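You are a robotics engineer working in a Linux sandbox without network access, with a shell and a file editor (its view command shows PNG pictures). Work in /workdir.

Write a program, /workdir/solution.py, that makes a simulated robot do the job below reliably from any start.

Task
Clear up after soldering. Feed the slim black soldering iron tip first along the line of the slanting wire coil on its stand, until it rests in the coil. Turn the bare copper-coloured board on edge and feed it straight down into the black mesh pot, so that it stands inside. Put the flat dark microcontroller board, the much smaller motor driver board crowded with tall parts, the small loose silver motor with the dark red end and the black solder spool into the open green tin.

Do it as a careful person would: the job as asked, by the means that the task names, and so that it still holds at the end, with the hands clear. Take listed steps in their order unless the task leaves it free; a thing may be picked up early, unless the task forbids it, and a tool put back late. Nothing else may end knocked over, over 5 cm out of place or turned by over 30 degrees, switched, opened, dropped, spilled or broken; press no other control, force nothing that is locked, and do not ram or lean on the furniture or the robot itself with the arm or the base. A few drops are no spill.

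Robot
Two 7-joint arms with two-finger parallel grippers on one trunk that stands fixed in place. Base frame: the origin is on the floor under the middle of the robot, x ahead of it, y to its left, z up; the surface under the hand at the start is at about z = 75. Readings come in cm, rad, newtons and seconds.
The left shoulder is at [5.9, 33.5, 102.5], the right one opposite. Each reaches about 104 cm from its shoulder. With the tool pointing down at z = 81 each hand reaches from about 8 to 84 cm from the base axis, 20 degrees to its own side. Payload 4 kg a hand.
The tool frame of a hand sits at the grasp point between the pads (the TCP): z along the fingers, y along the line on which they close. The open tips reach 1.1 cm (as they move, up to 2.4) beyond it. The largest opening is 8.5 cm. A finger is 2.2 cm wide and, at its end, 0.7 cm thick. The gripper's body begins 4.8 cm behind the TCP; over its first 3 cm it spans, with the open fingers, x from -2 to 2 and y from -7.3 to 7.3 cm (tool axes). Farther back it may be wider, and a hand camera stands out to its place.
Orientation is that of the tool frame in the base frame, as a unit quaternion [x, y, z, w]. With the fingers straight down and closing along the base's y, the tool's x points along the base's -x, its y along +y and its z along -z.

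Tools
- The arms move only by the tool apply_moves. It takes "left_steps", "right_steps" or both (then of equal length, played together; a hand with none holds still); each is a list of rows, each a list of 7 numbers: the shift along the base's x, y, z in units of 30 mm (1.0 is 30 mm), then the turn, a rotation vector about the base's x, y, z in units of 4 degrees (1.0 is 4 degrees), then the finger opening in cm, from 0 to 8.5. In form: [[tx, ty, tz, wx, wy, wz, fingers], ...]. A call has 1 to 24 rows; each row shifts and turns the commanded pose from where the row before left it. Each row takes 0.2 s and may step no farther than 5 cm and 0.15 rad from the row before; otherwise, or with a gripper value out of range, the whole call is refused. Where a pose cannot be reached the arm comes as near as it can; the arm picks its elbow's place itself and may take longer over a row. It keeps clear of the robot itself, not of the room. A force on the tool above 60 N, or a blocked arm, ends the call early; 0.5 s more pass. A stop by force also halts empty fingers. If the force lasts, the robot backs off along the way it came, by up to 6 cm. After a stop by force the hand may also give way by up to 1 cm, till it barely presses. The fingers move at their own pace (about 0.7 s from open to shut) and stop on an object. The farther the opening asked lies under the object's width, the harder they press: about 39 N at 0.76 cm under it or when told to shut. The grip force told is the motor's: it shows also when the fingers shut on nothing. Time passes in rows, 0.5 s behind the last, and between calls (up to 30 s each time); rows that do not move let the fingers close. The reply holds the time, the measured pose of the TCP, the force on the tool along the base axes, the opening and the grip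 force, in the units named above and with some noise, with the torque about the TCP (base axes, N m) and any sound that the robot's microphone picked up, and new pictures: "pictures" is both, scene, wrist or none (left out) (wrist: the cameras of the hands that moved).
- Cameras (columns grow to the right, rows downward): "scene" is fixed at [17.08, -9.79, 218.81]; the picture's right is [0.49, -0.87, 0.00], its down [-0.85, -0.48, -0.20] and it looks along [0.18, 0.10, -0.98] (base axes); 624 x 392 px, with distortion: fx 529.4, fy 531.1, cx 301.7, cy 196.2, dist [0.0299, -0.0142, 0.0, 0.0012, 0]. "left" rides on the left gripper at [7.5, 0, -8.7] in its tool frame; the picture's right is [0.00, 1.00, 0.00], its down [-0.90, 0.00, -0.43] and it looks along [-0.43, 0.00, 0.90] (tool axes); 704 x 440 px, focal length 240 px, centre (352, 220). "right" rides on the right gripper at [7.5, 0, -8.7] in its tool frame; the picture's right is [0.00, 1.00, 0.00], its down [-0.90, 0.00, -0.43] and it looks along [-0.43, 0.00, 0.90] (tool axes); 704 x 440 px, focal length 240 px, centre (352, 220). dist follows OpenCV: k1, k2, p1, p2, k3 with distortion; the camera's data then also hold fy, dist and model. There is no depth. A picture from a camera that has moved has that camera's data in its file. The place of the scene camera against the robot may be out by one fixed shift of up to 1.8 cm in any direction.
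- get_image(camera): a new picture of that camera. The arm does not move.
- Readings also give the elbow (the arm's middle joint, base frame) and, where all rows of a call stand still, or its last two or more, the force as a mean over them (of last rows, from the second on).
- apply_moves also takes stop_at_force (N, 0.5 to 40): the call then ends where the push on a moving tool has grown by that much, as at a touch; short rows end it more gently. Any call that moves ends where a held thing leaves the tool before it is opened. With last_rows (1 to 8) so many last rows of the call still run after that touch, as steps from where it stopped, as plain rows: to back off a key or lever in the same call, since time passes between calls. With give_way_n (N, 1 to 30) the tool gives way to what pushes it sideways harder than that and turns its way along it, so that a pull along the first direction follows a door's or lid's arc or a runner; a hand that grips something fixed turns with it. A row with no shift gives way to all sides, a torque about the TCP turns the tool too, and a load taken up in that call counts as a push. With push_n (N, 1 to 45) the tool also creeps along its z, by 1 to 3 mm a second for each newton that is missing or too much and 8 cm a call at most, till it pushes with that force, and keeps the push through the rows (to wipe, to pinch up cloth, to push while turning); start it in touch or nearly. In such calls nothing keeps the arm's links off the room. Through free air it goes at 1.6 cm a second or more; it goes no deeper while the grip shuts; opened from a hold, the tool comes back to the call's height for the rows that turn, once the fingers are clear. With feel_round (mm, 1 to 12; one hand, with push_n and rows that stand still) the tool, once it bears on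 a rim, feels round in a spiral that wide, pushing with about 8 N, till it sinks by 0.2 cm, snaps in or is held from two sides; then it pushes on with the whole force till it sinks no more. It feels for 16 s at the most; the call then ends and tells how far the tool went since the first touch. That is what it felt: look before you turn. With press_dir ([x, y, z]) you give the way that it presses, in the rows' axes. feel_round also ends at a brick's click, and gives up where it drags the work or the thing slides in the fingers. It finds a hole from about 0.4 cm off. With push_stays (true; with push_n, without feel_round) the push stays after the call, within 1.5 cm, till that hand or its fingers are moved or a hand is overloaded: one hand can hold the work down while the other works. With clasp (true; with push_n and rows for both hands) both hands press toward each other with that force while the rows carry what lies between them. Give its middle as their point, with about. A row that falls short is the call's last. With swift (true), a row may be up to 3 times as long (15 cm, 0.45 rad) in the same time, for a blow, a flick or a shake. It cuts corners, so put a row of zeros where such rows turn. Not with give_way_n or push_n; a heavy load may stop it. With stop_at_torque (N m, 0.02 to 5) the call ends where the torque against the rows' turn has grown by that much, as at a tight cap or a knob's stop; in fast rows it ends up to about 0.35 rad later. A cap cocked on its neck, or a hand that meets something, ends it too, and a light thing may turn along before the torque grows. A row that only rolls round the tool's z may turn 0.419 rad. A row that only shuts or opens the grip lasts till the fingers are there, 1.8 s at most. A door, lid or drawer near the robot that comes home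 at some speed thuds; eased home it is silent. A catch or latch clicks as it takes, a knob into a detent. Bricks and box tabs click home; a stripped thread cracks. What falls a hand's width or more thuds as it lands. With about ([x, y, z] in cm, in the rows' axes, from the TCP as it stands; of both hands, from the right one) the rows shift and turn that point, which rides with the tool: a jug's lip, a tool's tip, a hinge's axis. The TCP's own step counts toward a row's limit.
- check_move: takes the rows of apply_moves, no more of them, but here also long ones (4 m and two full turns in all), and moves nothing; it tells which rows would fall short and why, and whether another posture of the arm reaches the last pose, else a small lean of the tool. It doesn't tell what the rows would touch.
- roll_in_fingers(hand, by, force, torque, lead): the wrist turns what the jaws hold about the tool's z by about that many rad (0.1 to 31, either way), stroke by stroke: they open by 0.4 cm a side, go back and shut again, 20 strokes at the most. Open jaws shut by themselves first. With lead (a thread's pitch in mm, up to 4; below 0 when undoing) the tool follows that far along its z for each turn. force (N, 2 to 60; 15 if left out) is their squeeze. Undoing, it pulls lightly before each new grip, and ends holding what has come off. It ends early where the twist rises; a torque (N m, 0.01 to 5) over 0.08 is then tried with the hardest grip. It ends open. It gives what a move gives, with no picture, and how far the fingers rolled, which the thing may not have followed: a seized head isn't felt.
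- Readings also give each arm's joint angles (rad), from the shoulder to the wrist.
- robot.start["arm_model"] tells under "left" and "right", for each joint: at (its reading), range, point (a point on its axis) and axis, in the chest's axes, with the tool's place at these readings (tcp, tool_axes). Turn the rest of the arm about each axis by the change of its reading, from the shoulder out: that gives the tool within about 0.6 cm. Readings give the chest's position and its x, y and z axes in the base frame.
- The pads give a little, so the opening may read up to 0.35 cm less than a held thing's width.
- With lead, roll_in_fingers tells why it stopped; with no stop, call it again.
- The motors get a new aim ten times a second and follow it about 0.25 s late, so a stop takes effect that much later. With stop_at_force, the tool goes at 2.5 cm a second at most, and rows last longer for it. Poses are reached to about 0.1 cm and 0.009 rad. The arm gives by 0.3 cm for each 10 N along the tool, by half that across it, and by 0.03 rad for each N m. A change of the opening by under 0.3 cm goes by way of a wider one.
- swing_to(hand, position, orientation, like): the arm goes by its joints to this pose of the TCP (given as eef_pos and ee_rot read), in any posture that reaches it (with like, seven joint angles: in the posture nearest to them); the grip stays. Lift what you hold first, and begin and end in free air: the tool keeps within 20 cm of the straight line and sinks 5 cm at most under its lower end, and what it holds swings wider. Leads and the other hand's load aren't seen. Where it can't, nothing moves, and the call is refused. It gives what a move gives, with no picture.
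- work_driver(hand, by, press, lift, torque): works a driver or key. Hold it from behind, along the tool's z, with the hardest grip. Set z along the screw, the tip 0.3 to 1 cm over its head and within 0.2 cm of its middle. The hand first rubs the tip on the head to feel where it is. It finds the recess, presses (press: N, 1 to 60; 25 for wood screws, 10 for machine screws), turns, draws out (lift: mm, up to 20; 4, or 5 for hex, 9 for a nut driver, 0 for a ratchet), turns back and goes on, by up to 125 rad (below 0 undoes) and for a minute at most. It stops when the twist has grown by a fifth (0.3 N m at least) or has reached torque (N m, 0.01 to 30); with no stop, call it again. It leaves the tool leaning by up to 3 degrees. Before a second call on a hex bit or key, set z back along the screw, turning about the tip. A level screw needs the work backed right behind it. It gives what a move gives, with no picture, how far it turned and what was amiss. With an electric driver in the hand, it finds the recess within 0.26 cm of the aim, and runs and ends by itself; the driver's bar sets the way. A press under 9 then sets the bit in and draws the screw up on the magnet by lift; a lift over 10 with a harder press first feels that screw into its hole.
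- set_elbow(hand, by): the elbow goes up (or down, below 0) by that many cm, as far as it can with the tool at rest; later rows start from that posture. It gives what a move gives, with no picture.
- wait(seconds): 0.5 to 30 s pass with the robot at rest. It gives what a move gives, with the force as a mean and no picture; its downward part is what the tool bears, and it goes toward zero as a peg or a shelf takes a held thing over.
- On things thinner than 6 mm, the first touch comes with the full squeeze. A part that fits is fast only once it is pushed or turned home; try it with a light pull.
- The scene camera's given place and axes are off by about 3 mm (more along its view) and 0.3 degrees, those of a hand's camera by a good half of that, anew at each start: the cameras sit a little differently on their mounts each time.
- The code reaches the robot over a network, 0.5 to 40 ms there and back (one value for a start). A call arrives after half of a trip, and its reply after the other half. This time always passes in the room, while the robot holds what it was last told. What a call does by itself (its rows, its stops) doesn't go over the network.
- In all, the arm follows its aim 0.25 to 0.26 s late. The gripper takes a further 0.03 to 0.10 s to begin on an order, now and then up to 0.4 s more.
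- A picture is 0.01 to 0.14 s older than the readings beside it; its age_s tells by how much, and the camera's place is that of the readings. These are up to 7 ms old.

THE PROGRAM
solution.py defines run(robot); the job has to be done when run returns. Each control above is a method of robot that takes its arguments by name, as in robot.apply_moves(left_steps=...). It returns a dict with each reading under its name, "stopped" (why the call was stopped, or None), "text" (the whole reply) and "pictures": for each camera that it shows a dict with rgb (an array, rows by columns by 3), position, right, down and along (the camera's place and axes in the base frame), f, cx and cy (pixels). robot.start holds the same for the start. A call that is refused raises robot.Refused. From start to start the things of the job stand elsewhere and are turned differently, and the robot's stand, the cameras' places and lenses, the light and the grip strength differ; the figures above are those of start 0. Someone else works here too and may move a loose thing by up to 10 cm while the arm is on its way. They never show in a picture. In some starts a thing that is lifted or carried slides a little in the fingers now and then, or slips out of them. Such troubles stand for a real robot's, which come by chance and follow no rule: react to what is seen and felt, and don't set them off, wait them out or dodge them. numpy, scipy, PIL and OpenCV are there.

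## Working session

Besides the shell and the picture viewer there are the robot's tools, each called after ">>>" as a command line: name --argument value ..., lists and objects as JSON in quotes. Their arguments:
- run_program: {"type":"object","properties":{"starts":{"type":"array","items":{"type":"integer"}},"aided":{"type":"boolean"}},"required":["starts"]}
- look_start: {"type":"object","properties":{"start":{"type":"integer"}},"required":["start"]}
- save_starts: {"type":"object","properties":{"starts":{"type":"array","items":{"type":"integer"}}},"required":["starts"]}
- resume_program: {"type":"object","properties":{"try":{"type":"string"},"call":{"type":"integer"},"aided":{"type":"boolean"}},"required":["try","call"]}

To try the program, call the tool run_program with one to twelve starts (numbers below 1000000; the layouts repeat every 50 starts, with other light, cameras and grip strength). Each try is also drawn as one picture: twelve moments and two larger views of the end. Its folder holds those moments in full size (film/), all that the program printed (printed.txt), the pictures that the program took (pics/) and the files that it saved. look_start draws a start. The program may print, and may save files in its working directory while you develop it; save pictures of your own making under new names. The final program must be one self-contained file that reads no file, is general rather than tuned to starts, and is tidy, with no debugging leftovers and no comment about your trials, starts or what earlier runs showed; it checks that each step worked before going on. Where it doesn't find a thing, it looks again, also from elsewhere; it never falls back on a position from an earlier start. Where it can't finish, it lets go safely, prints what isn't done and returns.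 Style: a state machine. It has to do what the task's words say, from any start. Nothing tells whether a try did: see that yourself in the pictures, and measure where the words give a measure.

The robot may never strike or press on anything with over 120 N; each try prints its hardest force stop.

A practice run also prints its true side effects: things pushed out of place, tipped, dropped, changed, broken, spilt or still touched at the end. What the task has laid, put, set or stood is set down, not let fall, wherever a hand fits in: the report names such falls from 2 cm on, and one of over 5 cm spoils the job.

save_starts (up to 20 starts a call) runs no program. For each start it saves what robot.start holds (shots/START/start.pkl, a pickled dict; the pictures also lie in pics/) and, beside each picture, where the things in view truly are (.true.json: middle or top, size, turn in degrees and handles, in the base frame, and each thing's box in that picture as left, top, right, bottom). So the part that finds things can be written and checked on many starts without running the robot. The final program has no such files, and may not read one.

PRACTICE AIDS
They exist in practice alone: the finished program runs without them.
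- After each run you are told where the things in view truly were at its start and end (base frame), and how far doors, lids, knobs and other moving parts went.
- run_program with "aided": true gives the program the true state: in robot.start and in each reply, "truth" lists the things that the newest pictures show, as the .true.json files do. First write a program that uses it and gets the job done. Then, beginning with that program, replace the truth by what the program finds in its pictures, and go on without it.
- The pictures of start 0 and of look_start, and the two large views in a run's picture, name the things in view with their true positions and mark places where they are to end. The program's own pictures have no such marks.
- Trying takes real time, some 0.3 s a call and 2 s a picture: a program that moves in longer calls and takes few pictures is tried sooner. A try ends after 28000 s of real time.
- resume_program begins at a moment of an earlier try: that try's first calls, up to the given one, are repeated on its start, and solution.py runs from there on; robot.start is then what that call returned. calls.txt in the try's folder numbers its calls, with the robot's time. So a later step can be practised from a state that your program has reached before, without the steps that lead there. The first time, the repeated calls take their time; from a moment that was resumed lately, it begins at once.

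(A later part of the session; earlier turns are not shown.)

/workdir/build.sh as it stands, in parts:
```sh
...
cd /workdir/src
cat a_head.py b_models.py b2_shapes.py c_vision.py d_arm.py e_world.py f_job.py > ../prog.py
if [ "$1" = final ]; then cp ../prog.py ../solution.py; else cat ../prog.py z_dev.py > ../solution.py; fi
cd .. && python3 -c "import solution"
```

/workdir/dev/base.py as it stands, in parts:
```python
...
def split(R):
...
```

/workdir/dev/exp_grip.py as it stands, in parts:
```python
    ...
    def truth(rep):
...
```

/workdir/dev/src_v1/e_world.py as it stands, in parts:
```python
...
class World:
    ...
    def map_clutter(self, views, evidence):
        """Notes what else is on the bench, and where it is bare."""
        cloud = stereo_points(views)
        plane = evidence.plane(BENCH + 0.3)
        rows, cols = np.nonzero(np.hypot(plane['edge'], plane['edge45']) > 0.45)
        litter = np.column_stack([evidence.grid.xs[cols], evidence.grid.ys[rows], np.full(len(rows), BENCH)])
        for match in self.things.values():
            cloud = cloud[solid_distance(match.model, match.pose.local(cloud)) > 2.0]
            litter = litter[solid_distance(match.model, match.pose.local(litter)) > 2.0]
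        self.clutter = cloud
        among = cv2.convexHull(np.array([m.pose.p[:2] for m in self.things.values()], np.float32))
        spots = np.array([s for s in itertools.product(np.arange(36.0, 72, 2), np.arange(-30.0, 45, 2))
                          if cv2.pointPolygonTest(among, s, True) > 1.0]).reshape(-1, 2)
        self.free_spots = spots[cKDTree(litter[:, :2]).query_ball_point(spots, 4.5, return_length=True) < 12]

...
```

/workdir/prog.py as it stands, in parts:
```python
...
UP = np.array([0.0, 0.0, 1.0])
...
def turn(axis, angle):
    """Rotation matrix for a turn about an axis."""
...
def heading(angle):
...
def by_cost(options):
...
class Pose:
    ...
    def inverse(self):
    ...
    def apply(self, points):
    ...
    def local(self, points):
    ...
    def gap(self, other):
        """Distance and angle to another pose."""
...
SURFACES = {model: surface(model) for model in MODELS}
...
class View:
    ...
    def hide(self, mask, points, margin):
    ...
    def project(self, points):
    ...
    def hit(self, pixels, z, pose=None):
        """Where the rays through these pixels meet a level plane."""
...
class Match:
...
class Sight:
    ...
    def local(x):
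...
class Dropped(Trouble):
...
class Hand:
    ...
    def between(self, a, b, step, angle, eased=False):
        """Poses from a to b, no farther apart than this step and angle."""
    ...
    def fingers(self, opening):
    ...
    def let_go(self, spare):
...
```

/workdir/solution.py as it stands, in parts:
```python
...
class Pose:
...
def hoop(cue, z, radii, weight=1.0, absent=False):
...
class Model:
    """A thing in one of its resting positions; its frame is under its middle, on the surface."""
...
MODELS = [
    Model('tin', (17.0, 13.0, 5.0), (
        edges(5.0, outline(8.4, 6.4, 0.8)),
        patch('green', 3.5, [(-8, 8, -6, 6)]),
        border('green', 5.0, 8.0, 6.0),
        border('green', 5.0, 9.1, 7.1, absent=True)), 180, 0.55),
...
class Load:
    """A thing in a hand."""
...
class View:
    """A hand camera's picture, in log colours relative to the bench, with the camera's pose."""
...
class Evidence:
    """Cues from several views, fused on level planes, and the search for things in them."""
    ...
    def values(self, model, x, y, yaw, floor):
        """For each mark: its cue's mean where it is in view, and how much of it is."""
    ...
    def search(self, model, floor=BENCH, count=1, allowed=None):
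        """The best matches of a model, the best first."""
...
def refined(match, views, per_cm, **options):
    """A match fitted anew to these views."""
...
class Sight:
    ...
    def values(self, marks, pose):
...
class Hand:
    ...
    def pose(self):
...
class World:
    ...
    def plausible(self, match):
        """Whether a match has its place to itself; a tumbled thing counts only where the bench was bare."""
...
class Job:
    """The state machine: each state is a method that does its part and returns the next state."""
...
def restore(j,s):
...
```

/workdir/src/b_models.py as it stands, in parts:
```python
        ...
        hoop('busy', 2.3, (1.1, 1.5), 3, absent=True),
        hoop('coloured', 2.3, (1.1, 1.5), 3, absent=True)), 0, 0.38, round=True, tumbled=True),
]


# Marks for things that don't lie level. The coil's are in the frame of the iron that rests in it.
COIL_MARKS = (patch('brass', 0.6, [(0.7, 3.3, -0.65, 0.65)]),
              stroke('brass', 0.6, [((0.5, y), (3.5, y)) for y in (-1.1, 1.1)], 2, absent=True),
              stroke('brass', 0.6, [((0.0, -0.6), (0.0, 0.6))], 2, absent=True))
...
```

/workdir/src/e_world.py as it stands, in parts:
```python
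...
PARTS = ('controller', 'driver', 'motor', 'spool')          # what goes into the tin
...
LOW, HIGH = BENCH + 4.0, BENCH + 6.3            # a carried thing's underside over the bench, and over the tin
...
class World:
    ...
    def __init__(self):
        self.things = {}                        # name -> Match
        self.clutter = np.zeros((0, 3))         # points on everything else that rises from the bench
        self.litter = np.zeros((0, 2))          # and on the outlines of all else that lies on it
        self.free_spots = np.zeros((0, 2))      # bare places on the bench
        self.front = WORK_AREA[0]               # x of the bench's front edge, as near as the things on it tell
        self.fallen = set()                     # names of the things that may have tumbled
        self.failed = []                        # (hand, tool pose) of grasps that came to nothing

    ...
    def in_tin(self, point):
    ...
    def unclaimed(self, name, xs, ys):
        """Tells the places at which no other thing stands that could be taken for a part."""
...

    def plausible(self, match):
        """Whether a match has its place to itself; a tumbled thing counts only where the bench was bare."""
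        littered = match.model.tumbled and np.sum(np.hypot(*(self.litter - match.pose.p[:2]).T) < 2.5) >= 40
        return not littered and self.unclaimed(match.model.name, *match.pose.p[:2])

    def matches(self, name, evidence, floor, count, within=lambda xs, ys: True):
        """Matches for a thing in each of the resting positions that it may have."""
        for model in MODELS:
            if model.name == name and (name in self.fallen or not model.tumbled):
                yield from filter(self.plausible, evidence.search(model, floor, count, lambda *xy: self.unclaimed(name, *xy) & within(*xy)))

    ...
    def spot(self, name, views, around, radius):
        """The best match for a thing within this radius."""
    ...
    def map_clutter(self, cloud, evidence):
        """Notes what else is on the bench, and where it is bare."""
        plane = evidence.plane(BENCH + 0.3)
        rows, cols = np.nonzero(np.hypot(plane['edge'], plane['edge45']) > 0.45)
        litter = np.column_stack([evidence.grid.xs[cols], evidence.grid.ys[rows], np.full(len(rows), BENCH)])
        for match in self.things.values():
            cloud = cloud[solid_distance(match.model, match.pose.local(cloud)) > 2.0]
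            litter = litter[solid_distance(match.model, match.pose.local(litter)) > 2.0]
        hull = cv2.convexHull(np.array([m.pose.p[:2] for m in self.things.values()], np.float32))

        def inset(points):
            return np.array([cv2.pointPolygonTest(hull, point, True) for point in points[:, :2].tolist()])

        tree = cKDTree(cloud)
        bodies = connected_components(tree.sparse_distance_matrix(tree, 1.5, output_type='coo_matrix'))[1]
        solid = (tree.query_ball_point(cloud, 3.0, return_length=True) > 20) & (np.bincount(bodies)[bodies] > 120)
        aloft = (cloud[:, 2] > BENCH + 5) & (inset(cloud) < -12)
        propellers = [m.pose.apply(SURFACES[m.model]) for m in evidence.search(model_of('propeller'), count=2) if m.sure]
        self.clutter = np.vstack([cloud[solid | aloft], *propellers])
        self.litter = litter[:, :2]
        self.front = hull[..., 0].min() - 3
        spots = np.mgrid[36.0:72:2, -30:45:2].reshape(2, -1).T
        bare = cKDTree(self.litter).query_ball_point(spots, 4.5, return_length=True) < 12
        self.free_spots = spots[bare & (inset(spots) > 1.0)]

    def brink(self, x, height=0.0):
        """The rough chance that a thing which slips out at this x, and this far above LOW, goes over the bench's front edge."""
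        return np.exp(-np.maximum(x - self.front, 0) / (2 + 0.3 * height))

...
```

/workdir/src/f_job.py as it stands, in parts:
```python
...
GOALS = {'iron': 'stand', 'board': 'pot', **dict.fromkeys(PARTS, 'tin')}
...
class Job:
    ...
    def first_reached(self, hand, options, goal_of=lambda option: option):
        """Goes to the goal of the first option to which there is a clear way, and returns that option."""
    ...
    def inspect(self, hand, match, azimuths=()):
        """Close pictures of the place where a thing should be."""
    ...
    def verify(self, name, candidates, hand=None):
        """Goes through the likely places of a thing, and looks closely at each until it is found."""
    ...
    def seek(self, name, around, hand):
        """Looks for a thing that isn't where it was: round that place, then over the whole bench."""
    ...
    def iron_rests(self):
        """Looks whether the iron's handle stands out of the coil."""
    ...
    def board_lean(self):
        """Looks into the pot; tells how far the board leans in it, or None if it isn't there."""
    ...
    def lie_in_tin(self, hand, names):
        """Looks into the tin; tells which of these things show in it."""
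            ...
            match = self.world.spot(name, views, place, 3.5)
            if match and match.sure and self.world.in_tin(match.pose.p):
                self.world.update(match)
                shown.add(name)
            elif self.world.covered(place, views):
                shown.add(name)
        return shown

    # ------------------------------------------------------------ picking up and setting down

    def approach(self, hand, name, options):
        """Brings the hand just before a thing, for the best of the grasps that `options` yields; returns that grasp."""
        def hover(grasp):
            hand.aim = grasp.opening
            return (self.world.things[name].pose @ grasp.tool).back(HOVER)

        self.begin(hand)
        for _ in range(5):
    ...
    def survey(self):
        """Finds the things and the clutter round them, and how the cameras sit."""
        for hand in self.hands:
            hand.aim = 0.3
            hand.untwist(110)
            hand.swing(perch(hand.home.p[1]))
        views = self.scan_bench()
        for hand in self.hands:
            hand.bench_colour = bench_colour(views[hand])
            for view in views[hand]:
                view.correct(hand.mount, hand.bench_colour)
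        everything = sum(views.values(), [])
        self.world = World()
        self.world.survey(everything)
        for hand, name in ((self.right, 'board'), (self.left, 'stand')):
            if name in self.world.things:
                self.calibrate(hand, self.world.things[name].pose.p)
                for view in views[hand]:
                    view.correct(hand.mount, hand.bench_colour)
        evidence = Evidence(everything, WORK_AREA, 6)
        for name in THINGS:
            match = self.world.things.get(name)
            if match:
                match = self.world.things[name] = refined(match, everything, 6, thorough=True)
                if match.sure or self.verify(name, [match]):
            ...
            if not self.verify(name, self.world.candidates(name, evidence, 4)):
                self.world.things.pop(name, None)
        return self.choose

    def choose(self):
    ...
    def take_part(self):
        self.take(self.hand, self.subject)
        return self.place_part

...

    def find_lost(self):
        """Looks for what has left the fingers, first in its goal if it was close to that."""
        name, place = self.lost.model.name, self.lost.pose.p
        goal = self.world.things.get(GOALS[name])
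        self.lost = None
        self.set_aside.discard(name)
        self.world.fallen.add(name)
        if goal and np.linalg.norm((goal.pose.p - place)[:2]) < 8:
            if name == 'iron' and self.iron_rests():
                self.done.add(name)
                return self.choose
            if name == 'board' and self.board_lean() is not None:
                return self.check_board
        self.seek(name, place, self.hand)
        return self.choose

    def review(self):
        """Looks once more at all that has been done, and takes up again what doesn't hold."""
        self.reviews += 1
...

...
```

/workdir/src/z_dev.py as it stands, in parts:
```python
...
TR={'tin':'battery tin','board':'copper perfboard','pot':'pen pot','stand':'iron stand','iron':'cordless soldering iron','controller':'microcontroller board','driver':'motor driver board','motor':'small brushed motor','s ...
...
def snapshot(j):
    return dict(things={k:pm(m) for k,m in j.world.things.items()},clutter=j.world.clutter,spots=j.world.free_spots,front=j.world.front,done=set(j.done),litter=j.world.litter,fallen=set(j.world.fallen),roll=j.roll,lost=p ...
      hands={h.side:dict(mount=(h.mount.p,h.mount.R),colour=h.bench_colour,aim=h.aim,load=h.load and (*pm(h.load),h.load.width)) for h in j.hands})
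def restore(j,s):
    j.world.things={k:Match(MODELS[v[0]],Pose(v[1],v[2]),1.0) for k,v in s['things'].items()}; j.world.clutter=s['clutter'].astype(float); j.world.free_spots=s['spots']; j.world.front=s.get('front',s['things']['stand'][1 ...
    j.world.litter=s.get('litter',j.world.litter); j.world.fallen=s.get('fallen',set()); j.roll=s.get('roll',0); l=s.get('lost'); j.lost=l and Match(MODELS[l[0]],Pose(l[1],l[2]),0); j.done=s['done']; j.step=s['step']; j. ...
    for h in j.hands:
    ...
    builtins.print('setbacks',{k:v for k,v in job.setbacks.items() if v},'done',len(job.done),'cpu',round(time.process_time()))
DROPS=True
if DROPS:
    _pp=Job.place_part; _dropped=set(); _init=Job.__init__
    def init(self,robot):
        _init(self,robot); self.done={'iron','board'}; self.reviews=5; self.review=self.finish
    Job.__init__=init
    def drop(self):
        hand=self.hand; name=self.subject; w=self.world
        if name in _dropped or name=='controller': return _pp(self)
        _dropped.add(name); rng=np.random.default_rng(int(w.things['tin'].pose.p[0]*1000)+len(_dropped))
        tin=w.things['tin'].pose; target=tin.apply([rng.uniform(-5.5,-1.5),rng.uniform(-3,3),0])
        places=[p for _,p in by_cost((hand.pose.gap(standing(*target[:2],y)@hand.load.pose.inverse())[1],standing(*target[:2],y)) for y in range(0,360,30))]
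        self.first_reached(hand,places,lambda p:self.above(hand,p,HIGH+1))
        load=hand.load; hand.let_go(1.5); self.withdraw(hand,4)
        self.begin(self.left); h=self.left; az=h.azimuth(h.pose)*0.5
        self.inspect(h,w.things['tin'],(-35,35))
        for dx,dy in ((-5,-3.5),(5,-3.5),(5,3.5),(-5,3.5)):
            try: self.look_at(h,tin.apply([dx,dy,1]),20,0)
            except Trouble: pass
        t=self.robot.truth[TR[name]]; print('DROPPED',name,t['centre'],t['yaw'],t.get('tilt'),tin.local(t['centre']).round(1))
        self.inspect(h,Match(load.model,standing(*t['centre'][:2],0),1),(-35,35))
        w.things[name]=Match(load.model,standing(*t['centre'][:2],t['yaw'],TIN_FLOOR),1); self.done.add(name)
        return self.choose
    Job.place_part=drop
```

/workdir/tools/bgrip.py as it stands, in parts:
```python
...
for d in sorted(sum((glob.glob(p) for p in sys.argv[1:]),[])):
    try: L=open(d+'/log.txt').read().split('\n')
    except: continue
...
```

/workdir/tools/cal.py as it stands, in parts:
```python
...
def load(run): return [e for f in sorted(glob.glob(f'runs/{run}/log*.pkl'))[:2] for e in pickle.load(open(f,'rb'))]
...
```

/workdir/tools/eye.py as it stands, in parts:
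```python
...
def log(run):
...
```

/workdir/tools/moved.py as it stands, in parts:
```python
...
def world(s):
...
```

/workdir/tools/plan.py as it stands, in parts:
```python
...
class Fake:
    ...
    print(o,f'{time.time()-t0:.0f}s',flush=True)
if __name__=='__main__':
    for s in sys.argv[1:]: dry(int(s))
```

View /workdir/v/pp.png

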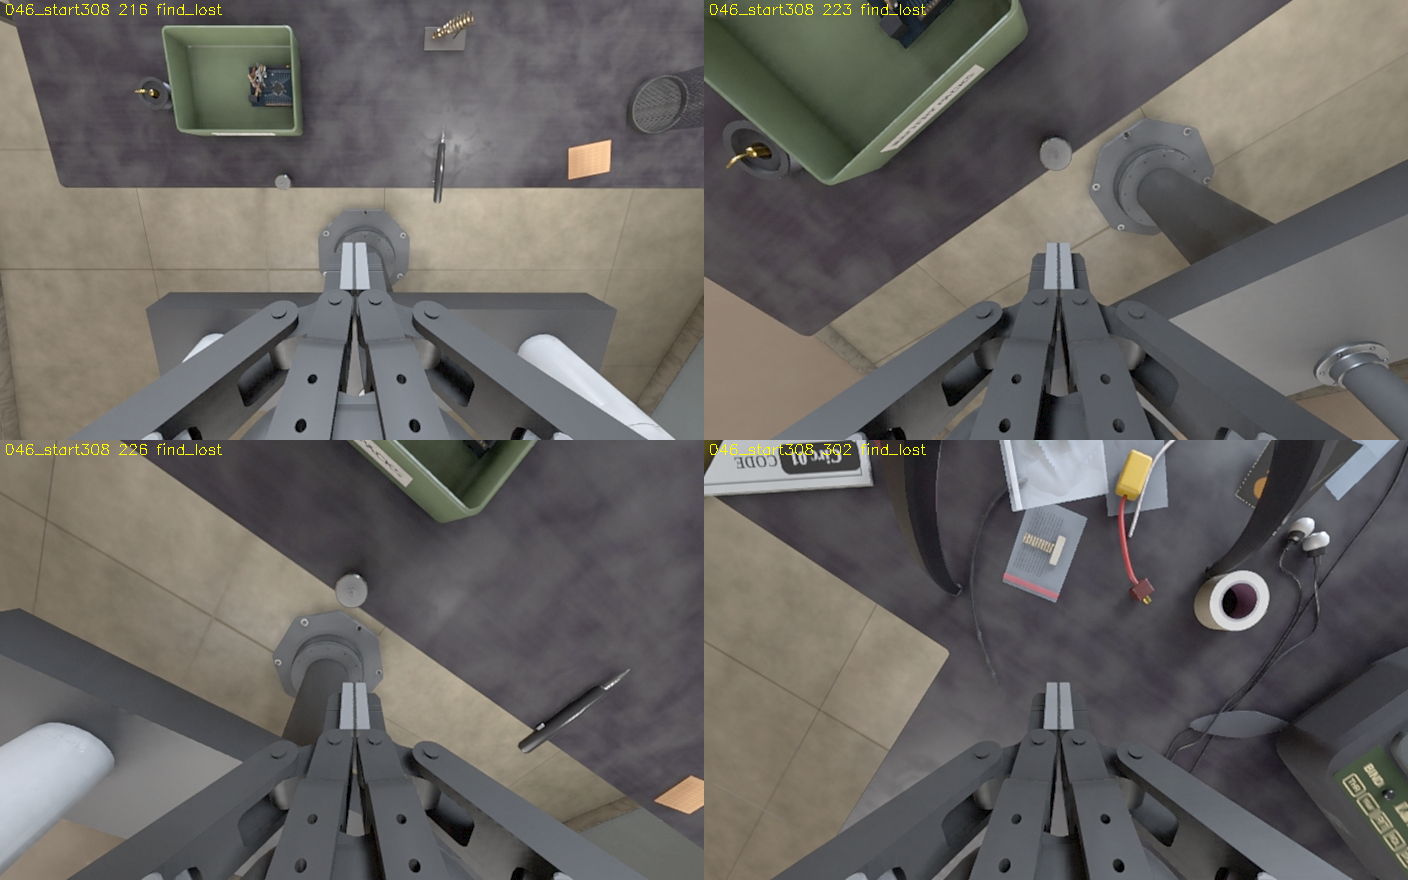

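```bash
cd /workdir; cat tools/eye.py | head -60; cat > tools/views.py <<'E'
import glob,pickle,cv2,numpy as np
import solution as S
from tools.plan import Fake
def entries(run):
    return [x for f in sorted(glob.glob(f'/workdir/runs/{run}/log*.pkl')) for x in pickle.load(open(f,'rb'))]
def view(s,like=None):
    like=like or s; pic=dict(s['pic']); pic['rgb']=cv2.imdecode(pic['png'],1); l=s['load']
    return S.View(pic,S.Pose(*like['mount']),like['colour'],s['width'],l and S.Load(S.MODELS[l[0]],S.Pose(l[1],l[2]),l[3]))
def job(run,call):
    sn=pickle.load(open(f'/workdir/runs/{run}/snaps.pkl','rb')); k=max(c for c in sn if c<=call); j=S.Job(Fake()); S.restore(j,sn[k][1]); return j
def first_views(E):
    last={c:[e for e in E if e['cam']==c][-1] for c in ('left','right')}
    return [view(e,last[e['cam']]) for e in E[:32]]
E
cat > /tmp/t1.py <<'E'
from tools.views import *
import time
run='046_start308'; E=entries(run); j=job(run,213); w=j.world; w.fallen.add('motor')
V=[view(e) for e in E if e['n'] in (223,226)]; F=first_views(E)
for c,V in (((41.2,16.7),V),((82.2,51.8),[view(e) for e in E if e['n'] in (299,302)])):
  ev=S.Evidence(V,(c[0]-7,c[1]-7,c[0]+7,c[1]+7),14)
  for m in S.MODELS:
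    if m.name=='motor':
        for r in ev.search(m,75,1,lambda x,y:np.hypot(x-c[0],y-c[1])<3):
            t=time.time(); old=S.refined(r,F,6); t=time.time()-t
            print(S.MODELS.index(m),round(r.odds,2),r.pose.p.round(2),w.plausible(r),np.sum(np.hypot(*(w.litter-r.pose.p[:2]).T)<2.5),np.round(ev.values(m,*r.pose.p[:2],r.pose.yaw,75)[0],2),'old',round(old.odds,2),round(t,2))
E
python3 /tmp/t1.py 2>&1 | cut -c1-170 | head -20 || true; PYTHONPATH=. python3 /tmp/t1.py 2>&1 | cut -c1-170 | head
```

```text
import numpy as np,time,sys,os,pickle
from tools.dat import *
from prog import *
TR={'tin':'battery tin','board':'copper perfboard','pot':'pen pot','stand':'iron stand','iron':'cordless soldering iron','controller':'microcontroller board','driver':'motor driver board','motor':'small brushed motor','spool':'solder spool'}
def tpose(T,n):
    t=T[TR[n]]; return t['centre'][0],t['centre'][1],t['yaw']+(90 if n=='iron' else 0)
def err(m,T):
    x,y,a=tpose(T,m.model.name); return np.hypot(m.pose.p[0]-x,m.pose.p[1]-y),(wrap(m.pose.yaw-a,m.model.period) if m.model.period else 0)
I=Pose(np.zeros(3))
np.set_printoptions(precision=2,suppress=True,linewidth=200)
def load_in(s): return s['load'] and Load(MODELS[s['load'][0]],Pose(*s['load'][1:3]),s['load'][3])
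def view(s,L):
    last=[x for x in L if x['cam']==s['cam']][-1]
    return View(s['pic'],Pose(*last['mount']),last['colour'],s['width'],load_in(s))
_log=log
def log(run):
    L=_log(run)
    if 'mount' not in L[0]:
        for cam in ('left','right'):
            M=[s for s in L if s['cam']==cam]
            for s in M: s['width']=float(np.clip(s['rd'][cam+'_grip_width'],0,8.5)); s['load']=None; s['mount']=(np.zeros(3),np.eye(3))
            col=bench_colour([View(s['pic'],I,np.full(3,40.),s['width']) for s in M if s['tag']=='survey'])
            for s in M: s['colour']=col
    return L
7 0.4 [41.27 16.81 75.  ] True 106 [ 0.41 -0.04  0.74  0.   -0.01  0.    0.02  0.  ] old 0.05 0.23
12 1.28 [41.28 16.66 75.  ] False 104 [0.81 0.83 0.   0.08] old 0.06 0.09
7 1.21 [82.19 51.82 75.  ] True 215 [0.46 0.46 0.5  0.97 0.09 0.02 0.15 0.07] old 0.64 0.18
12 0.5 [81.63 51.52 75.  ] False 181 [0.3  0.5  0.01 0.2 ] old 0.11 0.06
Traceback (most recent call last):
  File "/tmp/t1.py", line 1, in <module>
    from tools.views import *
  File "/workdir/tools/views.py", line 1, in <module>
    import glob,pickle,cv2,numpy as np
ModuleNotFoundError: No module named 'cv2'
```

```bash
cd /workdir; cat > /tmp/t2.py <<'E'
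from tools.views import *
import sys
rows=[]
for d in sorted(glob.glob('runs/04[345]_*'))[int(sys.argv[1])::4]:
    run=d[5:]; E=entries(run); j=job(run,150); w=j.world; F=first_views(E)
    for e in [e for e in E[40:] if e['load'] is None][::4]:
        v=view(e); c=v.hit(np.array([[352.,140]]),75)[0]
        if not (30<c[0]<90): continue
        ev=S.Evidence([v],(c[0]-18,c[1]-18,c[0]+18,c[1]+18),8)
        T=[e['truth'][k]['centre'][:2] for k in S.TR.values() if k in e['truth']]
        for m in S.MODELS:
            if m.tumbled or m.name in ('motor','driver','spool'):
                for r in ev.search(m,75,2):
                    if r.odds>0.85 and r.seen>0.45 and min(np.hypot(*(r.pose.p[:2]-t)) for t in T)>4:
                        lit=np.sum(np.hypot(*(w.litter-r.pose.p[:2]).T)<2.5)
                        print(S.MODELS.index(m),m.name,'odds %.2f lit %d old %.2f'%(r.odds,lit,S.refined(r,F,6).odds),(r.pose.p[:2]).round(0),run,e['n'],flush=True)
E
(timeout 500 python3 /tmp/t2.py 0 > /tmp/fp0.txt 2>&1 &  timeout 500 python3 /tmp/t2.py 1 > /tmp/fp1.txt 2>&1; wait); cat /tmp/fp0.txt /tmp/fp1.txt | wc -l; cat /tmp/fp0.txt /tmp/fp1.txt | sort -k1,1n -k8,8n | cut -c1-100 | awk '{c[$1]++; if(c[$1]<=14) print}' | head -70
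```

```text
30
                                 ~~~^^^^^^^^^
                   ~~~~^^^^^^^^^^^^^^^^^^^^^^^^^^^^^^^^^^^^^^^
    run=d[5:]; E=entries(run); j=job(run,150); w=j.world; F=first_views(E)
    sn=pickle.load(open(f'/workdir/runs/{run}/snaps.pkl','rb')); k=max(c for c in sn if c<=call); j=
  File "/tmp/t2.py", line 5, in <module>
  File "/workdir/tools/views.py", line 10, in job
FileNotFoundError: [Errno 2] No such file or directory: '/workdir/runs/043_start132/snaps.pkl'
Traceback (most recent call last):
6 driver odds 0.99 lit 1 old 0.44 [94. 50.] 044_start129 533
6 driver odds 0.92 lit 3 old 0.62 [94. 50.] 044_start129 446
6 driver odds 0.88 lit 0 old 0.67 [95. 50.] 044_start129 633
6 driver odds 0.98 lit 9 old 0.86 [94. 49.] 044_start129 633
6 driver odds 1.07 lit 10 old 0.86 [94. 49.] 044_start129 619
6 driver odds 1.07 lit 108 old 0.87 [ 92. -37.] 044_start129 605
7 motor odds 0.88 lit 15 old 0.18 [91. 62.] 044_start129 619
7 motor odds 1.05 lit 2 old 0.44 [94. 50.] 044_start129 533
7 motor odds 1.39 lit 182 old 0.44 [86. 53.] 044_start129 446
7 motor odds 1.03 lit 0 old 0.45 [94. 50.] 044_start129 446
7 motor odds 1.39 lit 178 old 0.46 [86. 53.] 044_start129 533
7 motor odds 1.07 lit 172 old 0.69 [87. 52.] 044_start129 633
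7 motor odds 1.03 lit 156 old 0.71 [86. 51.] 044_start129 570
7 motor odds 1.16 lit 173 old 0.71 [87. 51.] 044_start129 619
8 spool odds 0.91 lit 16 old 0.25 [86. 12.] 045_start207 198
8 spool odds 0.92 lit 26 old 0.70 [94. 38.] 044_start129 619
8 spool odds 0.95 lit 45 old 0.83 [94. 39.] 044_start129 633
10 controller odds 0.99 lit 14 old 0.17 [88. 17.] 043_start127 372
11 driver odds 0.85 lit 67 old 0.44 [90. 26.] 044_start129 397
11 driver odds 0.88 lit 152 old 0.80 [90. 46.] 044_start129 570
11 driver odds 0.93 lit 0 old 0.85 [94. 49.] 044_start129 633
13 spool odds 0.86 lit 112 old 0.68 [ 81. -68.] 044_start129 216
```

```bash
cd /workdir; cat > /tmp/e2.py <<'E'
from tools.ed import *
W='e_world.py'; J='f_job.py'
sub(W,'''        self.litter = np.zeros((0, 2))          # and on the outlines of all else that lies on it
''','''        self.background = []                    # the first pictures of the bench, with the things of the job left out
''')
between(W,'''    def plausible(self, match):''','''    def matches(self''','''    def plausible(self, match):
        """Whether a match has its place to itself, and isn't something that lay there before the thing fell."""
        name = match.model.name
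        return self.unclaimed(name, *match.pose.p[:2]) and not (name in self.fallen and refined(match, self.background, 6).odds > 0.4)

''')
sub(W,'''        self.litter = litter[:, :2]
''','')
sub(W,'''cKDTree(self.litter).query''','''cKDTree(litter[:, :2]).query''')
sub(W,'''    def brink(self''','''    def keep_background(self, views):
        for view, match in itertools.product(views, self.things.values()):
            view.hide(view.free, match.pose.apply(SURFACES[match.model]), 3)
        self.background = views

    def brink(self''')
sub(J,'''                self.world.things.pop(name, None)
        return self.choose''','''                self.world.things.pop(name, None)
        self.world.keep_background(everything)
        return self.choose''')
sub('z_dev.py','litter=j.world.litter,','')
sub('z_dev.py',"j.world.litter=s.get('litter',j.world.litter); ",'')
s=open('/workdir/dev/z_dev_plain.py').read().replace('litter=j.world.litter,','').replace("j.world.litter=s.get('litter',j.world.litter); ",''); open('/workdir/dev/z_dev_plain.py','w').write(s)
E
python3 -c "exec(open('/tmp/e2.py').read())" && ./build.sh; cat > tools/drops.py <<'E'
from tools.views import *
import re
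def cases():
    for d in sorted(glob.glob('runs/046_*')):
        run=d[5:]; E=entries(run); sn=pickle.load(open(d+'/snaps.pkl','rb')); calls=sorted(sn)
        names=[l.split()[1] for l in open(d+'/log.txt') if l.startswith('DROPPED')]
        for a,b in zip(calls,calls[1:]):
            st,s=sn[a]; es=[e for e in E if a<e['n']<=b]
            if st=='place_part' and s['subject'] in names and len(es)>=6:
                j=job(run,a); j.world.fallen.add(s['subject']); yield run,s['subject'],j.world,es
if __name__=='__main__':
    ims=[]
    for run,name,w,es in cases():
        t=es[-1]['truth'][S.TR[name]]; c=np.array(t['centre']); out=f"{run[4:]} {name:6} z{c[2]} tilt{t.get('tilt'):4}"
        for V,around,r in (([view(e) for e in es[:2]],w.things['tin'].pose.p,9),([view(e) for e in es[-2:]],c,3),([view(es[-1])],c,2.5)):
            m=w.spot(name,V,around,r); out+=' | '+(f"#{S.MODELS.index(m.model):2} {m.odds:.2f} err {np.hypot(*(m.pose.p-c)[:2]):.1f} z{m.pose.p[2]:.1f}" if m else 'None')
        print(out,flush=True)
        v=view(es[-1]); u,vv=v.project(c).astype(int); im=cv2.copyMakeBorder(v.rgb,90,90,90,90,0)[vv:vv+180,u:u+180]
        im=cv2.resize((np.clip(im/255.,0,1)**0.6*255).astype(np.uint8)[:,:,::-1],None,fx=1.8,fy=1.8); cv2.putText(im,f'{run[9:]} {name}',(3,14),0,0.5,(0,255,255)); ims.append(im)
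    while len(ims)%4: ims.append(ims[0]*0)
    cv2.imwrite('v/drops.png',np.vstack([np.hstack(ims[i:i+4]) for i in range(0,len(ims),4)]))
E
python3 -m tools.drops 2>&1 | cut -c1-170 | head -30
```

```text
start301 driver z77.1 tilt   0 | # 6 1.24 err 0.1 z76.3 | # 6 1.12 err 0.1 z76.3 | # 6 1.27 err 0.1 z76.3
start301 motor  z76.9 tilt 158 | None | None | None
start301 spool  z77.8 tilt  22 | # 8 1.12 err 0.5 z75.4 | # 8 0.97 err 0.4 z75.4 | # 8 0.97 err 0.4 z75.4
start303 driver z77.1 tilt   0 | # 6 1.25 err 0.2 z76.3 | # 6 1.25 err 0.1 z76.3 | # 6 1.30 err 0.0 z76.3
start303 motor  z76.5 tilt 112 | # 7 1.14 err 0.4 z75.4 | # 7 0.92 err 0.3 z75.4 | # 7 0.98 err 0.1 z75.4
start303 spool  z77.1 tilt   0 | # 8 1.25 err 0.1 z75.4 | # 8 1.21 err 0.1 z75.4 | # 8 1.23 err 0.1 z75.4
start305 motor  z76.5 tilt 112 | # 7 1.25 err 0.6 z75.4 | # 7 1.16 err 0.2 z75.4 | # 7 1.13 err 0.2 z75.4
start305 spool  z78.3 tilt   0 | # 8 1.41 err 0.0 z76.3 | # 8 1.21 err 0.1 z76.3 | # 8 1.26 err 0.1 z76.3
start308 driver z77.1 tilt   0 | # 6 1.16 err 0.1 z76.3 | # 6 1.13 err 0.0 z76.3 | # 6 1.13 err 0.0 z76.3
start308 spool  z77.8 tilt  22 | # 8 1.19 err 0.6 z75.4 | # 8 1.12 err 0.2 z75.4 | # 8 1.10 err 0.2 z75.4
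start312 driver z77.1 tilt   0 | # 6 1.08 err 0.2 z76.3 | # 6 1.21 err 0.1 z76.3 | # 6 1.29 err 0.1 z76.3
start312 motor  z76.9 tilt  22 | # 7 1.87 err 0.1 z76.3 | # 7 1.72 err 0.1 z76.3 | # 7 1.92 err 0.2 z76.3
start312 spool  z79.9 tilt   7 | #13 0.26 err 10.3 z75.0 | None | None
start315 driver z76.9 tilt  92 | # 6 0.67 err 0.4 z76.3 | # 6 0.71 err 0.5 z76.3 | # 6 0.76 err 0.4 z76.3
start315 motor  z77.1 tilt  69 | # 7 1.28 err 0.3 z76.3 | # 7 1.26 err 0.2 z76.3 | # 7 1.27 err 0.2 z76.3
start315 spool  z76.6 tilt 156 | #13 1.74 err 0.7 z75.4 | #13 1.60 err 0.6 z75.4 | #13 1.79 err 0.6 z75.4
```

View /workdir/v/drops.png

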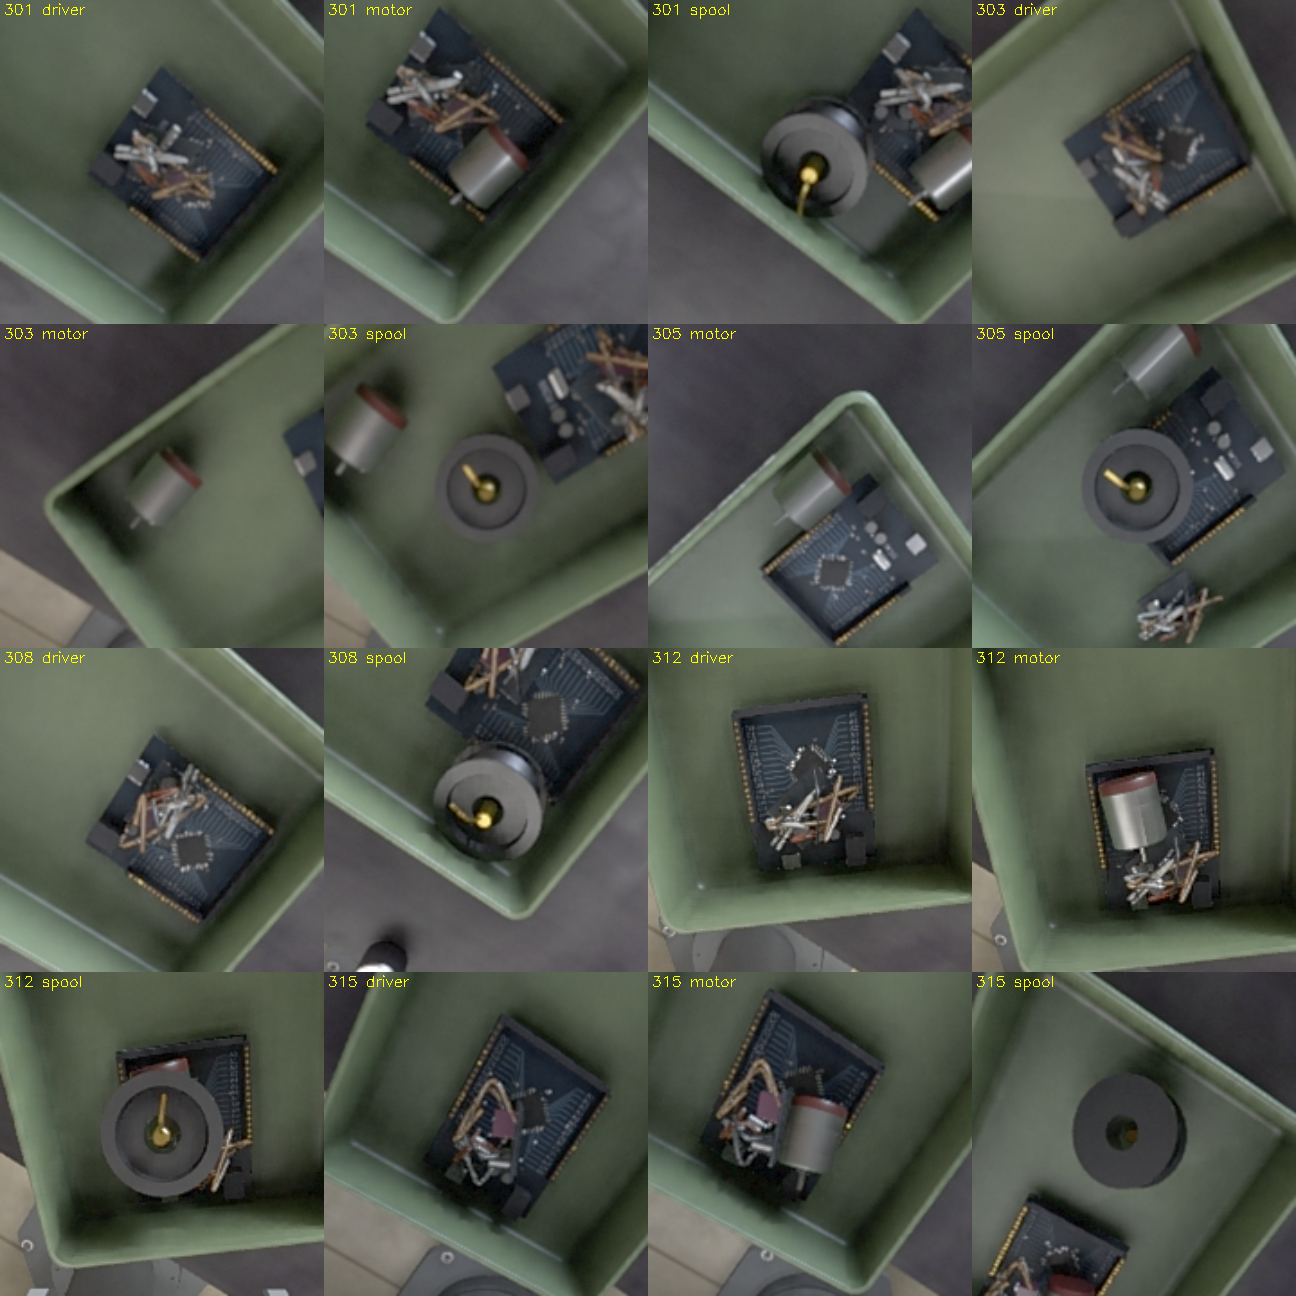

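```bash
cd /workdir; cat > /tmp/t3.py <<'E'
from tools.drops import *
from solution import Model,hoop
R=(0.4,0.8,1.2)
cands={
 'now':S.MODELS[11],
 'a':Model('driver',(4.4,4.4,2.4),(hoop('busy',1.0,R,2),hoop('brass',1.0,(0.4,0.8,1.2,1.6),1),hoop('white',1.0,(0.4,0.8,1.2,1.6),0.5),hoop('blue',1.0,R,2,absent=True)),0,0.4,round=True,tumbled=True),
}
def show(tag,V,c,floor,rad):
    ev=S.Evidence(V,(c[0]-9,c[1]-9,c[0]+9,c[1]+9),14); out=tag
    for k,m in cands.items():
        r=ev.search(m,floor,1,lambda x,y:np.hypot(x-c[0],y-c[1])<rad)[0]
        out+=f' |{k} {r.score:.2f} e{np.hypot(*(r.pose.p[:2]-c[:2])):.1f} '+str(np.round(ev.values(m,*r.pose.p[:2],0,floor)[0],2))
    print(out,flush=True)
for run,name,w,es in cases():
    if name=='driver': show(run[9:],[view(e) for e in es[-2:]],np.array(es[-1]['truth'][S.TR[name]]['centre']),76.3,4)
E=entries('045_start211'); show('211',[view(e) for e in E if e['n']==285],np.array([54.6,26.5]),76.3,4)
for d in sorted(glob.glob('runs/045_*')):
    E=entries(d[5:]); e=[e for e in E if e['tag']=='check_part' and e['subject']=='controller']
    if e: show('bare'+d[-3:],[view(e[0])],np.array(e[0]['truth'][S.TR['controller']]['centre']),76.3,4)
E
python3 /tmp/t3.py 2>&1 | cut -c1-170 | head -30
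```

```text
301 |now 0.31 e0.8 [0.77 0.18 0.18 0.23] |a 0.45 e0.3 [0.81 0.25 0.19 0.16]
303 |now 0.25 e0.7 [0.79 0.26 0.11 0.31] |a 0.49 e0.2 [0.82 0.29 0.14 0.05]
308 |now 0.30 e0.9 [0.82 0.19 0.13 0.25] |a 0.43 e0.6 [0.84 0.24 0.13 0.17]
312 |now 0.18 e3.0 [0.63 0.05 0.02 0.27] |a 0.48 e0.3 [0.87 0.27 0.15 0.11]
315 |now 0.22 e0.6 [0.85 0.31 0.06 0.35] |a 0.47 e0.5 [0.87 0.34 0.08 0.11]
211 |now 0.24 e1.9 [0.83 0.22 0.06 0.31] |a 0.55 e0.3 [0.91 0.41 0.1  0.  ]
bare200 |now 0.21 e2.3 [0.62 0.03 0.03 0.2 ] |a 0.26 e4.0 [0.68 0.12 0.   0.09]
bare202 |now 0.19 e2.5 [0.58 0.   0.07 0.21] |a 0.24 e4.0 [0.46 0.25 0.   0.12]
bare207 |now 0.20 e2.3 [0.63 0.04 0.01 0.22] |a 0.21 e4.1 [0.59 0.08 0.   0.14]
bare208 |now 0.23 e2.2 [0.61 0.   0.07 0.16] |a 0.27 e4.1 [0.61 0.17 0.   0.05]
bare211 |now 0.21 e2.8 [0.63 0.03 0.01 0.19] |a 0.31 e4.5 [0.54 0.28 0.01 0.  ]
bare214 |now 0.20 e3.8 [0.58 0.03 0.   0.17] |a 0.27 e4.0 [0.61 0.17 0.   0.01]
bare222 |now 0.19 e2.6 [0.59 0.13 0.02 0.26] |a 0.26 e3.0 [0.55 0.18 0.01 0.13]
bare229 |now 0.18 e3.0 [0.54 0.   0.02 0.19] |a 0.20 e4.1 [0.51 0.07 0.   0.04]
bare230 |now 0.18 e1.7 [0.54 0.   0.08 0.22] |a 0.26 e4.7 [0.52 0.18 0.01 0.04]
bare237 |now 0.22 e2.5 [0.68 0.02 0.05 0.21] |a 0.26 e4.1 [0.58 0.17 0.   0.07]
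```

```bash
cd /workdir; grep -l "driver#11 0.[3-9]" runs/*/log.txt runs/*/printed.txt 2>/dev/null | cut -d/ -f2 | sort -u | tr '\n' ' '; cat > /tmp/t4.py <<'E'
from tools.drops import *
from solution import Model,hoop
import subprocess
R=(0.4,0.8,1.2); Q=(0.4,0.8,1.2,1.6)
cands={
 'now':S.MODELS[11],
 'a':Model('driver',(4.4,4.4,2.4),(hoop('busy',1.2,R,2),hoop('brass',1.2,Q,1),hoop('white',1.2,Q,0.5),hoop('blue',1.2,R,2,absent=True)),0,0.4,round=True,tumbled=True),
 'b':Model('driver',(4.4,4.4,2.4),(hoop('busy',1.2,R,2),hoop('brass',1.2,Q,0.7),hoop('white',1.2,Q,0.5),hoop('blue',1.2,R,1,absent=True),hoop('busy',1.2,(2.5,3.0),1.5,absent=True)),0,0.4,round=True,tumbled=True),
}
def show(tag,V,c,floor,rad):
    ev=S.Evidence(V,(c[0]-9,c[1]-9,c[0]+9,c[1]+9),14); out=tag
    for k,m in cands.items():
        r=ev.search(m,floor,1,lambda x,y:np.hypot(x-c[0],y-c[1])<rad)[0]
        out+=f' |{k} {r.score:.2f} e{np.hypot(*(r.pose.p[:2]-c[:2])):.1f} '
    print(out,np.round(ev.values(m,*r.pose.p[:2],0,floor)[0],2),flush=True)
runs=subprocess.getoutput('grep -l "driver#11 0.[3-9]" runs/*/log.txt | cut -d/ -f2').split()
for run in runs:
    try: E=entries(run)
    except Exception: continue
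    n=0
    for e in E[32:]:
        t=e['truth'].get(S.TR['driver'])
        if t and t.get('tilt',0)>30 and not e['load'] and 74<t['centre'][2]<78 and n<4:
            c=np.array(t['centre']); v=view(e); u=v.project(c)
            if abs(u[0]-352)<60 and 60<u[1]<200 and v.pose.p[2]<100:
                n+=1; show(f"{run[:3]}_{run[9:]} {e['n']} t{t['tilt']}",[v],c,75,3)
for run,name,w,es in cases():
    if name=='driver': show(run[9:],[view(e) for e in es[-2:]],np.array(es[-1]['truth'][S.TR[name]]['centre']),76.3,4)
E=entries('045_start211'); show('211',[view(e) for e in E if e['n']==285],np.array([54.6,26.5]),76.3,4)
for d in sorted(glob.glob('runs/045_*')):
    E=entries(d[5:]); e=[e for e in E if e['tag']=='check_part' and e['subject']=='controller']
    if e: show('bare'+d[-3:],[view(e[0])],np.array(e[0]['truth'][S.TR['controller']]['centre']),76.3,4)
E
python3 /tmp/t4.py 2>&1 | cut -c1-170 | head -60
```

```text
040_start112 301 |now 0.31 e0.8  |a 0.45 e0.2  |b 0.41 e0.2  [0.8  0.25 0.19 0.16 0.32]
303 |now 0.25 e0.7  |a 0.48 e0.3  |b 0.40 e0.2  [0.82 0.29 0.14 0.05 0.41]
308 |now 0.30 e0.9  |a 0.43 e0.5  |b 0.39 e0.7  [0.83 0.21 0.13 0.19 0.28]
312 |now 0.18 e3.0  |a 0.47 e0.3  |b 0.37 e0.2  [0.82 0.26 0.17 0.14 0.49]
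315 |now 0.22 e0.6  |a 0.47 e0.5  |b 0.40 e0.5  [0.86 0.33 0.08 0.11 0.37]
211 |now 0.24 e1.9  |a 0.55 e0.4  |b 0.41 e1.1  [0.91 0.37 0.09 0.04 0.44]
bare200 |now 0.21 e2.3  |a 0.26 e4.0  |b 0.24 e4.0  [0.66 0.12 0.   0.09 0.32]
bare202 |now 0.19 e2.5  |a 0.24 e4.0  |b 0.21 e4.1  [0.45 0.24 0.   0.1  0.29]
bare207 |now 0.20 e2.3  |a 0.21 e4.1  |b 0.20 e4.1  [0.58 0.08 0.   0.15 0.34]
bare208 |now 0.23 e2.2  |a 0.26 e4.1  |b 0.23 e4.1  [0.63 0.15 0.   0.05 0.32]
bare211 |now 0.21 e2.8  |a 0.31 e4.5  |b 0.25 e4.5  [0.54 0.28 0.01 0.   0.33]
bare214 |now 0.20 e3.8  |a 0.27 e3.9  |b 0.23 e3.8  [0.63 0.16 0.   0.03 0.36]
bare222 |now 0.19 e2.6  |a 0.26 e3.0  |b 0.24 e3.2  [0.47 0.17 0.03 0.06 0.27]
bare229 |now 0.18 e3.0  |a 0.20 e4.0  |b 0.17 e4.0  [0.52 0.07 0.   0.04 0.38]
bare230 |now 0.18 e1.7  |a 0.23 e4.2  |b 0.19 e3.6  [0.51 0.16 0.   0.27 0.32]
bare237 |now 0.22 e2.5  |a 0.26 e4.0  |b 0.23 e4.2  [0.6  0.17 0.   0.07 0.33]
```

```bash
cd /workdir; cat > /tmp/e3.py <<'E'
from tools.ed import *
W='e_world.py'; J='f_job.py'
sub('b_models.py','''        hoop('coloured', 2.3, (1.1, 1.5), 3, absent=True)), 0, 0.38, round=True, tumbled=True),
''','''        hoop('coloured', 2.3, (1.1, 1.5), 3, absent=True)), 0, 0.38, round=True, tumbled=True),
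    Model('driver', (4.4, 4.4, 2.4), (          # on its side, with the controller's parts all round it
        hoop('busy', 1.0, (0.4, 0.8, 1.2), 2),
        hoop('brass', 1.0, (0.4, 0.8, 1.2, 1.6)),
        hoop('white', 1.0, (0.4, 0.8, 1.2, 1.6), 0.5),
        hoop('blue', 1.0, (0.4, 0.8, 1.2), 2, absent=True)), 0, 0.39, round=True, tumbled=True),
''')
E
python3 -c "exec(open('/tmp/e3.py').read())" && ./build.sh; cat > /tmp/t5.py <<'E'
from tools.views import *
for d in sorted(glob.glob('runs/045_*')+glob.glob('runs/044_*')):
    run=d[5:]; E=entries(run); seen=set()
    for e in E:
        if e['tag']=='check_part' and e['subject'] not in seen and not e['load']:
            seen.add(e['subject']); w=job(run,e['n']-1).world; out=f"{run[:3]}_{run[9:]} {e['subject']:10}"; T=e['truth']
            for name in S.PARTS:
                if not w.in_tin(T[S.TR[name]]['centre']):
                    w.fallen={name}; m=w.spot(name,[view(e)],w.things['tin'].pose.p,9)
                    if m and w.in_tin(m.pose.p): out+=f' | {name}#{S.MODELS.index(m.model)} {m.odds:.2f}'+'!'*(m.odds>0.85)
            if '|' in out: print(out,flush=True)
E
timeout 550 python3 /tmp/t5.py 2>&1 | cut -c1-170 | head -60
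```

```text
044_129 controller | spool#8 0.59
044_129 spool      | motor#12 0.25
044_129 driver     | motor#12 0.31
044_130 controller | driver#11 0.55 | motor#12 0.25 | spool#8 0.54
044_130 spool      | motor#12 0.25
044_132 controller | motor#12 0.23 | spool#8 0.61
044_132 spool      | motor#12 0.25
044_132 driver     | motor#12 0.27
044_139 controller | motor#12 0.26 | spool#8 0.54
044_139 spool      | motor#12 0.31
044_139 driver     | motor#12 0.28
044_150 controller | spool#8 0.57
044_150 spool      | motor#12 0.29
044_150 driver     | motor#12 0.33
044_151 controller | driver#14 0.61 | motor#12 0.35 | spool#8 0.63
044_151 driver     | motor#12 0.26
044_152 controller | motor#12 0.26 | spool#8 0.66
044_152 spool      | motor#7 0.22
044_152 driver     | motor#12 0.21
044_153 controller | spool#8 0.59
044_154 controller | motor#12 0.30 | spool#8 0.52
044_154 spool      | motor#12 0.26
044_154 driver     | motor#12 0.37
044_156 controller | motor#12 0.26 | spool#8 0.52
044_156 spool      | motor#12 0.29
044_156 driver     | motor#12 0.30
045_200 controller | motor#12 0.23 | spool#8 0.51
045_200 driver     | motor#12 0.36 | spool#8 0.56
045_200 motor      | spool#8 0.55
045_202 controller | driver#11 0.73 | motor#12 0.22 | spool#8 0.68
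045_202 driver     | motor#12 0.21 | spool#8 0.64
045_202 motor      | spool#8 0.61
045_207 controller | motor#12 0.31 | spool#8 0.66
045_207 driver     | spool#8 0.77
045_207 motor      | spool#8 0.59
045_208 controller | motor#12 0.34 | spool#8 0.57
045_208 driver     | spool#8 0.56
045_208 motor      | spool#8 0.59
045_211 controller | motor#12 0.24 | spool#8 0.62
045_214 controller | motor#7 0.22 | spool#8 0.71
045_214 driver     | motor#7 0.30 | spool#8 0.61
045_214 motor      | spool#8 0.51
045_222 controller | driver#14 0.63 | motor#12 0.30 | spool#8 0.64
045_222 driver     | motor#12 0.30 | spool#8 0.67
045_222 motor      | spool#8 0.62
045_229 controller | motor#12 0.27 | spool#8 0.62
045_229 driver     | motor#12 0.33 | spool#8 0.57
045_229 motor      | spool#8 0.64
045_230 controller | spool#8 0.57
045_230 driver     | spool#8 0.60
045_230 motor      | spool#8 0.53
045_237 controller | driver#14 0.74 | motor#12 0.27 | spool#8 0.68
045_237 driver     | motor#12 0.32 | spool#8 0.69
045_237 motor      | spool#8 0.72
```

```bash
cd /workdir; cat > /tmp/e4.py <<'E'
from tools.ed import *
W='e_world.py'; J='f_job.py'
between(J,'''    def find_lost(self):''','''    def review(self):''','''    def find_lost(self):
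        """Looks for what has left the fingers, first in its goal if it may have fallen into that."""
        name, place = self.lost.model.name, self.lost.pose.p
        goal = self.world.things.get(GOALS[name])
        near = goal and np.linalg.norm((goal.pose.p - place)[:2]) < (20 if name in PARTS else 8)
        self.lost = None
        self.set_aside.discard(name)
        self.world.fallen.add(name)
        if near and name == 'iron' and self.iron_rests():
            self.done.add(name)
        elif near and name == 'board' and self.board_lean() is not None:
            return self.check_board
        elif not (near and name in PARTS and self.fell_into_tin(name)):
            self.seek(name, place, self.hand)
        return self.choose

''')
sub(J,'''    # ------------------------------------------------------------ picking up and setting down
''','''    def fell_into_tin(self, name):
        """Looks for a lost part all over the tin."""
        self.lie_in_tin(self.left, [])
        tin = self.world.things['tin']
        match = self.world.spot(name, self.inspect(self.left, tin, (-35, 35)), tin.pose.p, 9)
        return bool(match) and match.odds > 0.8 and self.verify(name, [match])

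    # ------------------------------------------------------------ picking up and setting down
''')
s=open('/workdir/dev/z_dev_plain.py').read()+'''
DROPS=True
if DROPS:
    _pp=Job.place_part; _dropped=set(); _init=Job.__init__; LIMIT=900
    def init(self,robot):
        _init(self,robot); self.done={'iron','board'}; self.iron_rests=lambda: True
    Job.__init__=init
    def drop(self):
        hand=self.hand; name=self.subject; w=self.world
        if name in _dropped: return _pp(self)
        _dropped.add(name); rng=np.random.default_rng(int(w.things['tin'].pose.p[0]*1000)+len(_dropped))
        tin=w.things['tin'].pose
        if rng.random()<0.75: target,h=tin.apply([rng.uniform(-7,5),rng.uniform(-5.5,5.5),0]),HIGH+1.5
        else:
            s=w.free_spots[w.free_spots[:,0]>w.front+12]; target,h=s[np.argsort(np.hypot(*(s-hand.pose.p[:2]).T))[rng.integers(20)]],HIGH
        tip=turn(heading(rng.uniform(0,360)),rng.uniform(0,25))
        places=[Pose(np.array([*target[:2],h]),tip@turn(UP,y)) for y in range(0,360,30)]
        tools=[p for _,p in by_cost((hand.pose.gap(p@hand.load.pose.inverse())[1],p@hand.load.pose.inverse()) for p in places)]
        self.first_reached(hand,tools)
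        load=hand.load; hand.let_go(1.5); hand.fingers(0)
        t=self.robot.truth[TR[name]]; print('DROPPED',name,t['centre'],t['yaw'],t.get('tilt'),tin.local(t['centre']).round(1))
        raise Dropped(Match(load.model,hand.pose@load.pose,0.0))
    Job.place_part=drop
'''
open('/workdir/src/z_dev.py','w').write(s)
E
python3 -c "exec(open('/tmp/e4.py').read())" && ./build.sh
```

```text
(no output)
```

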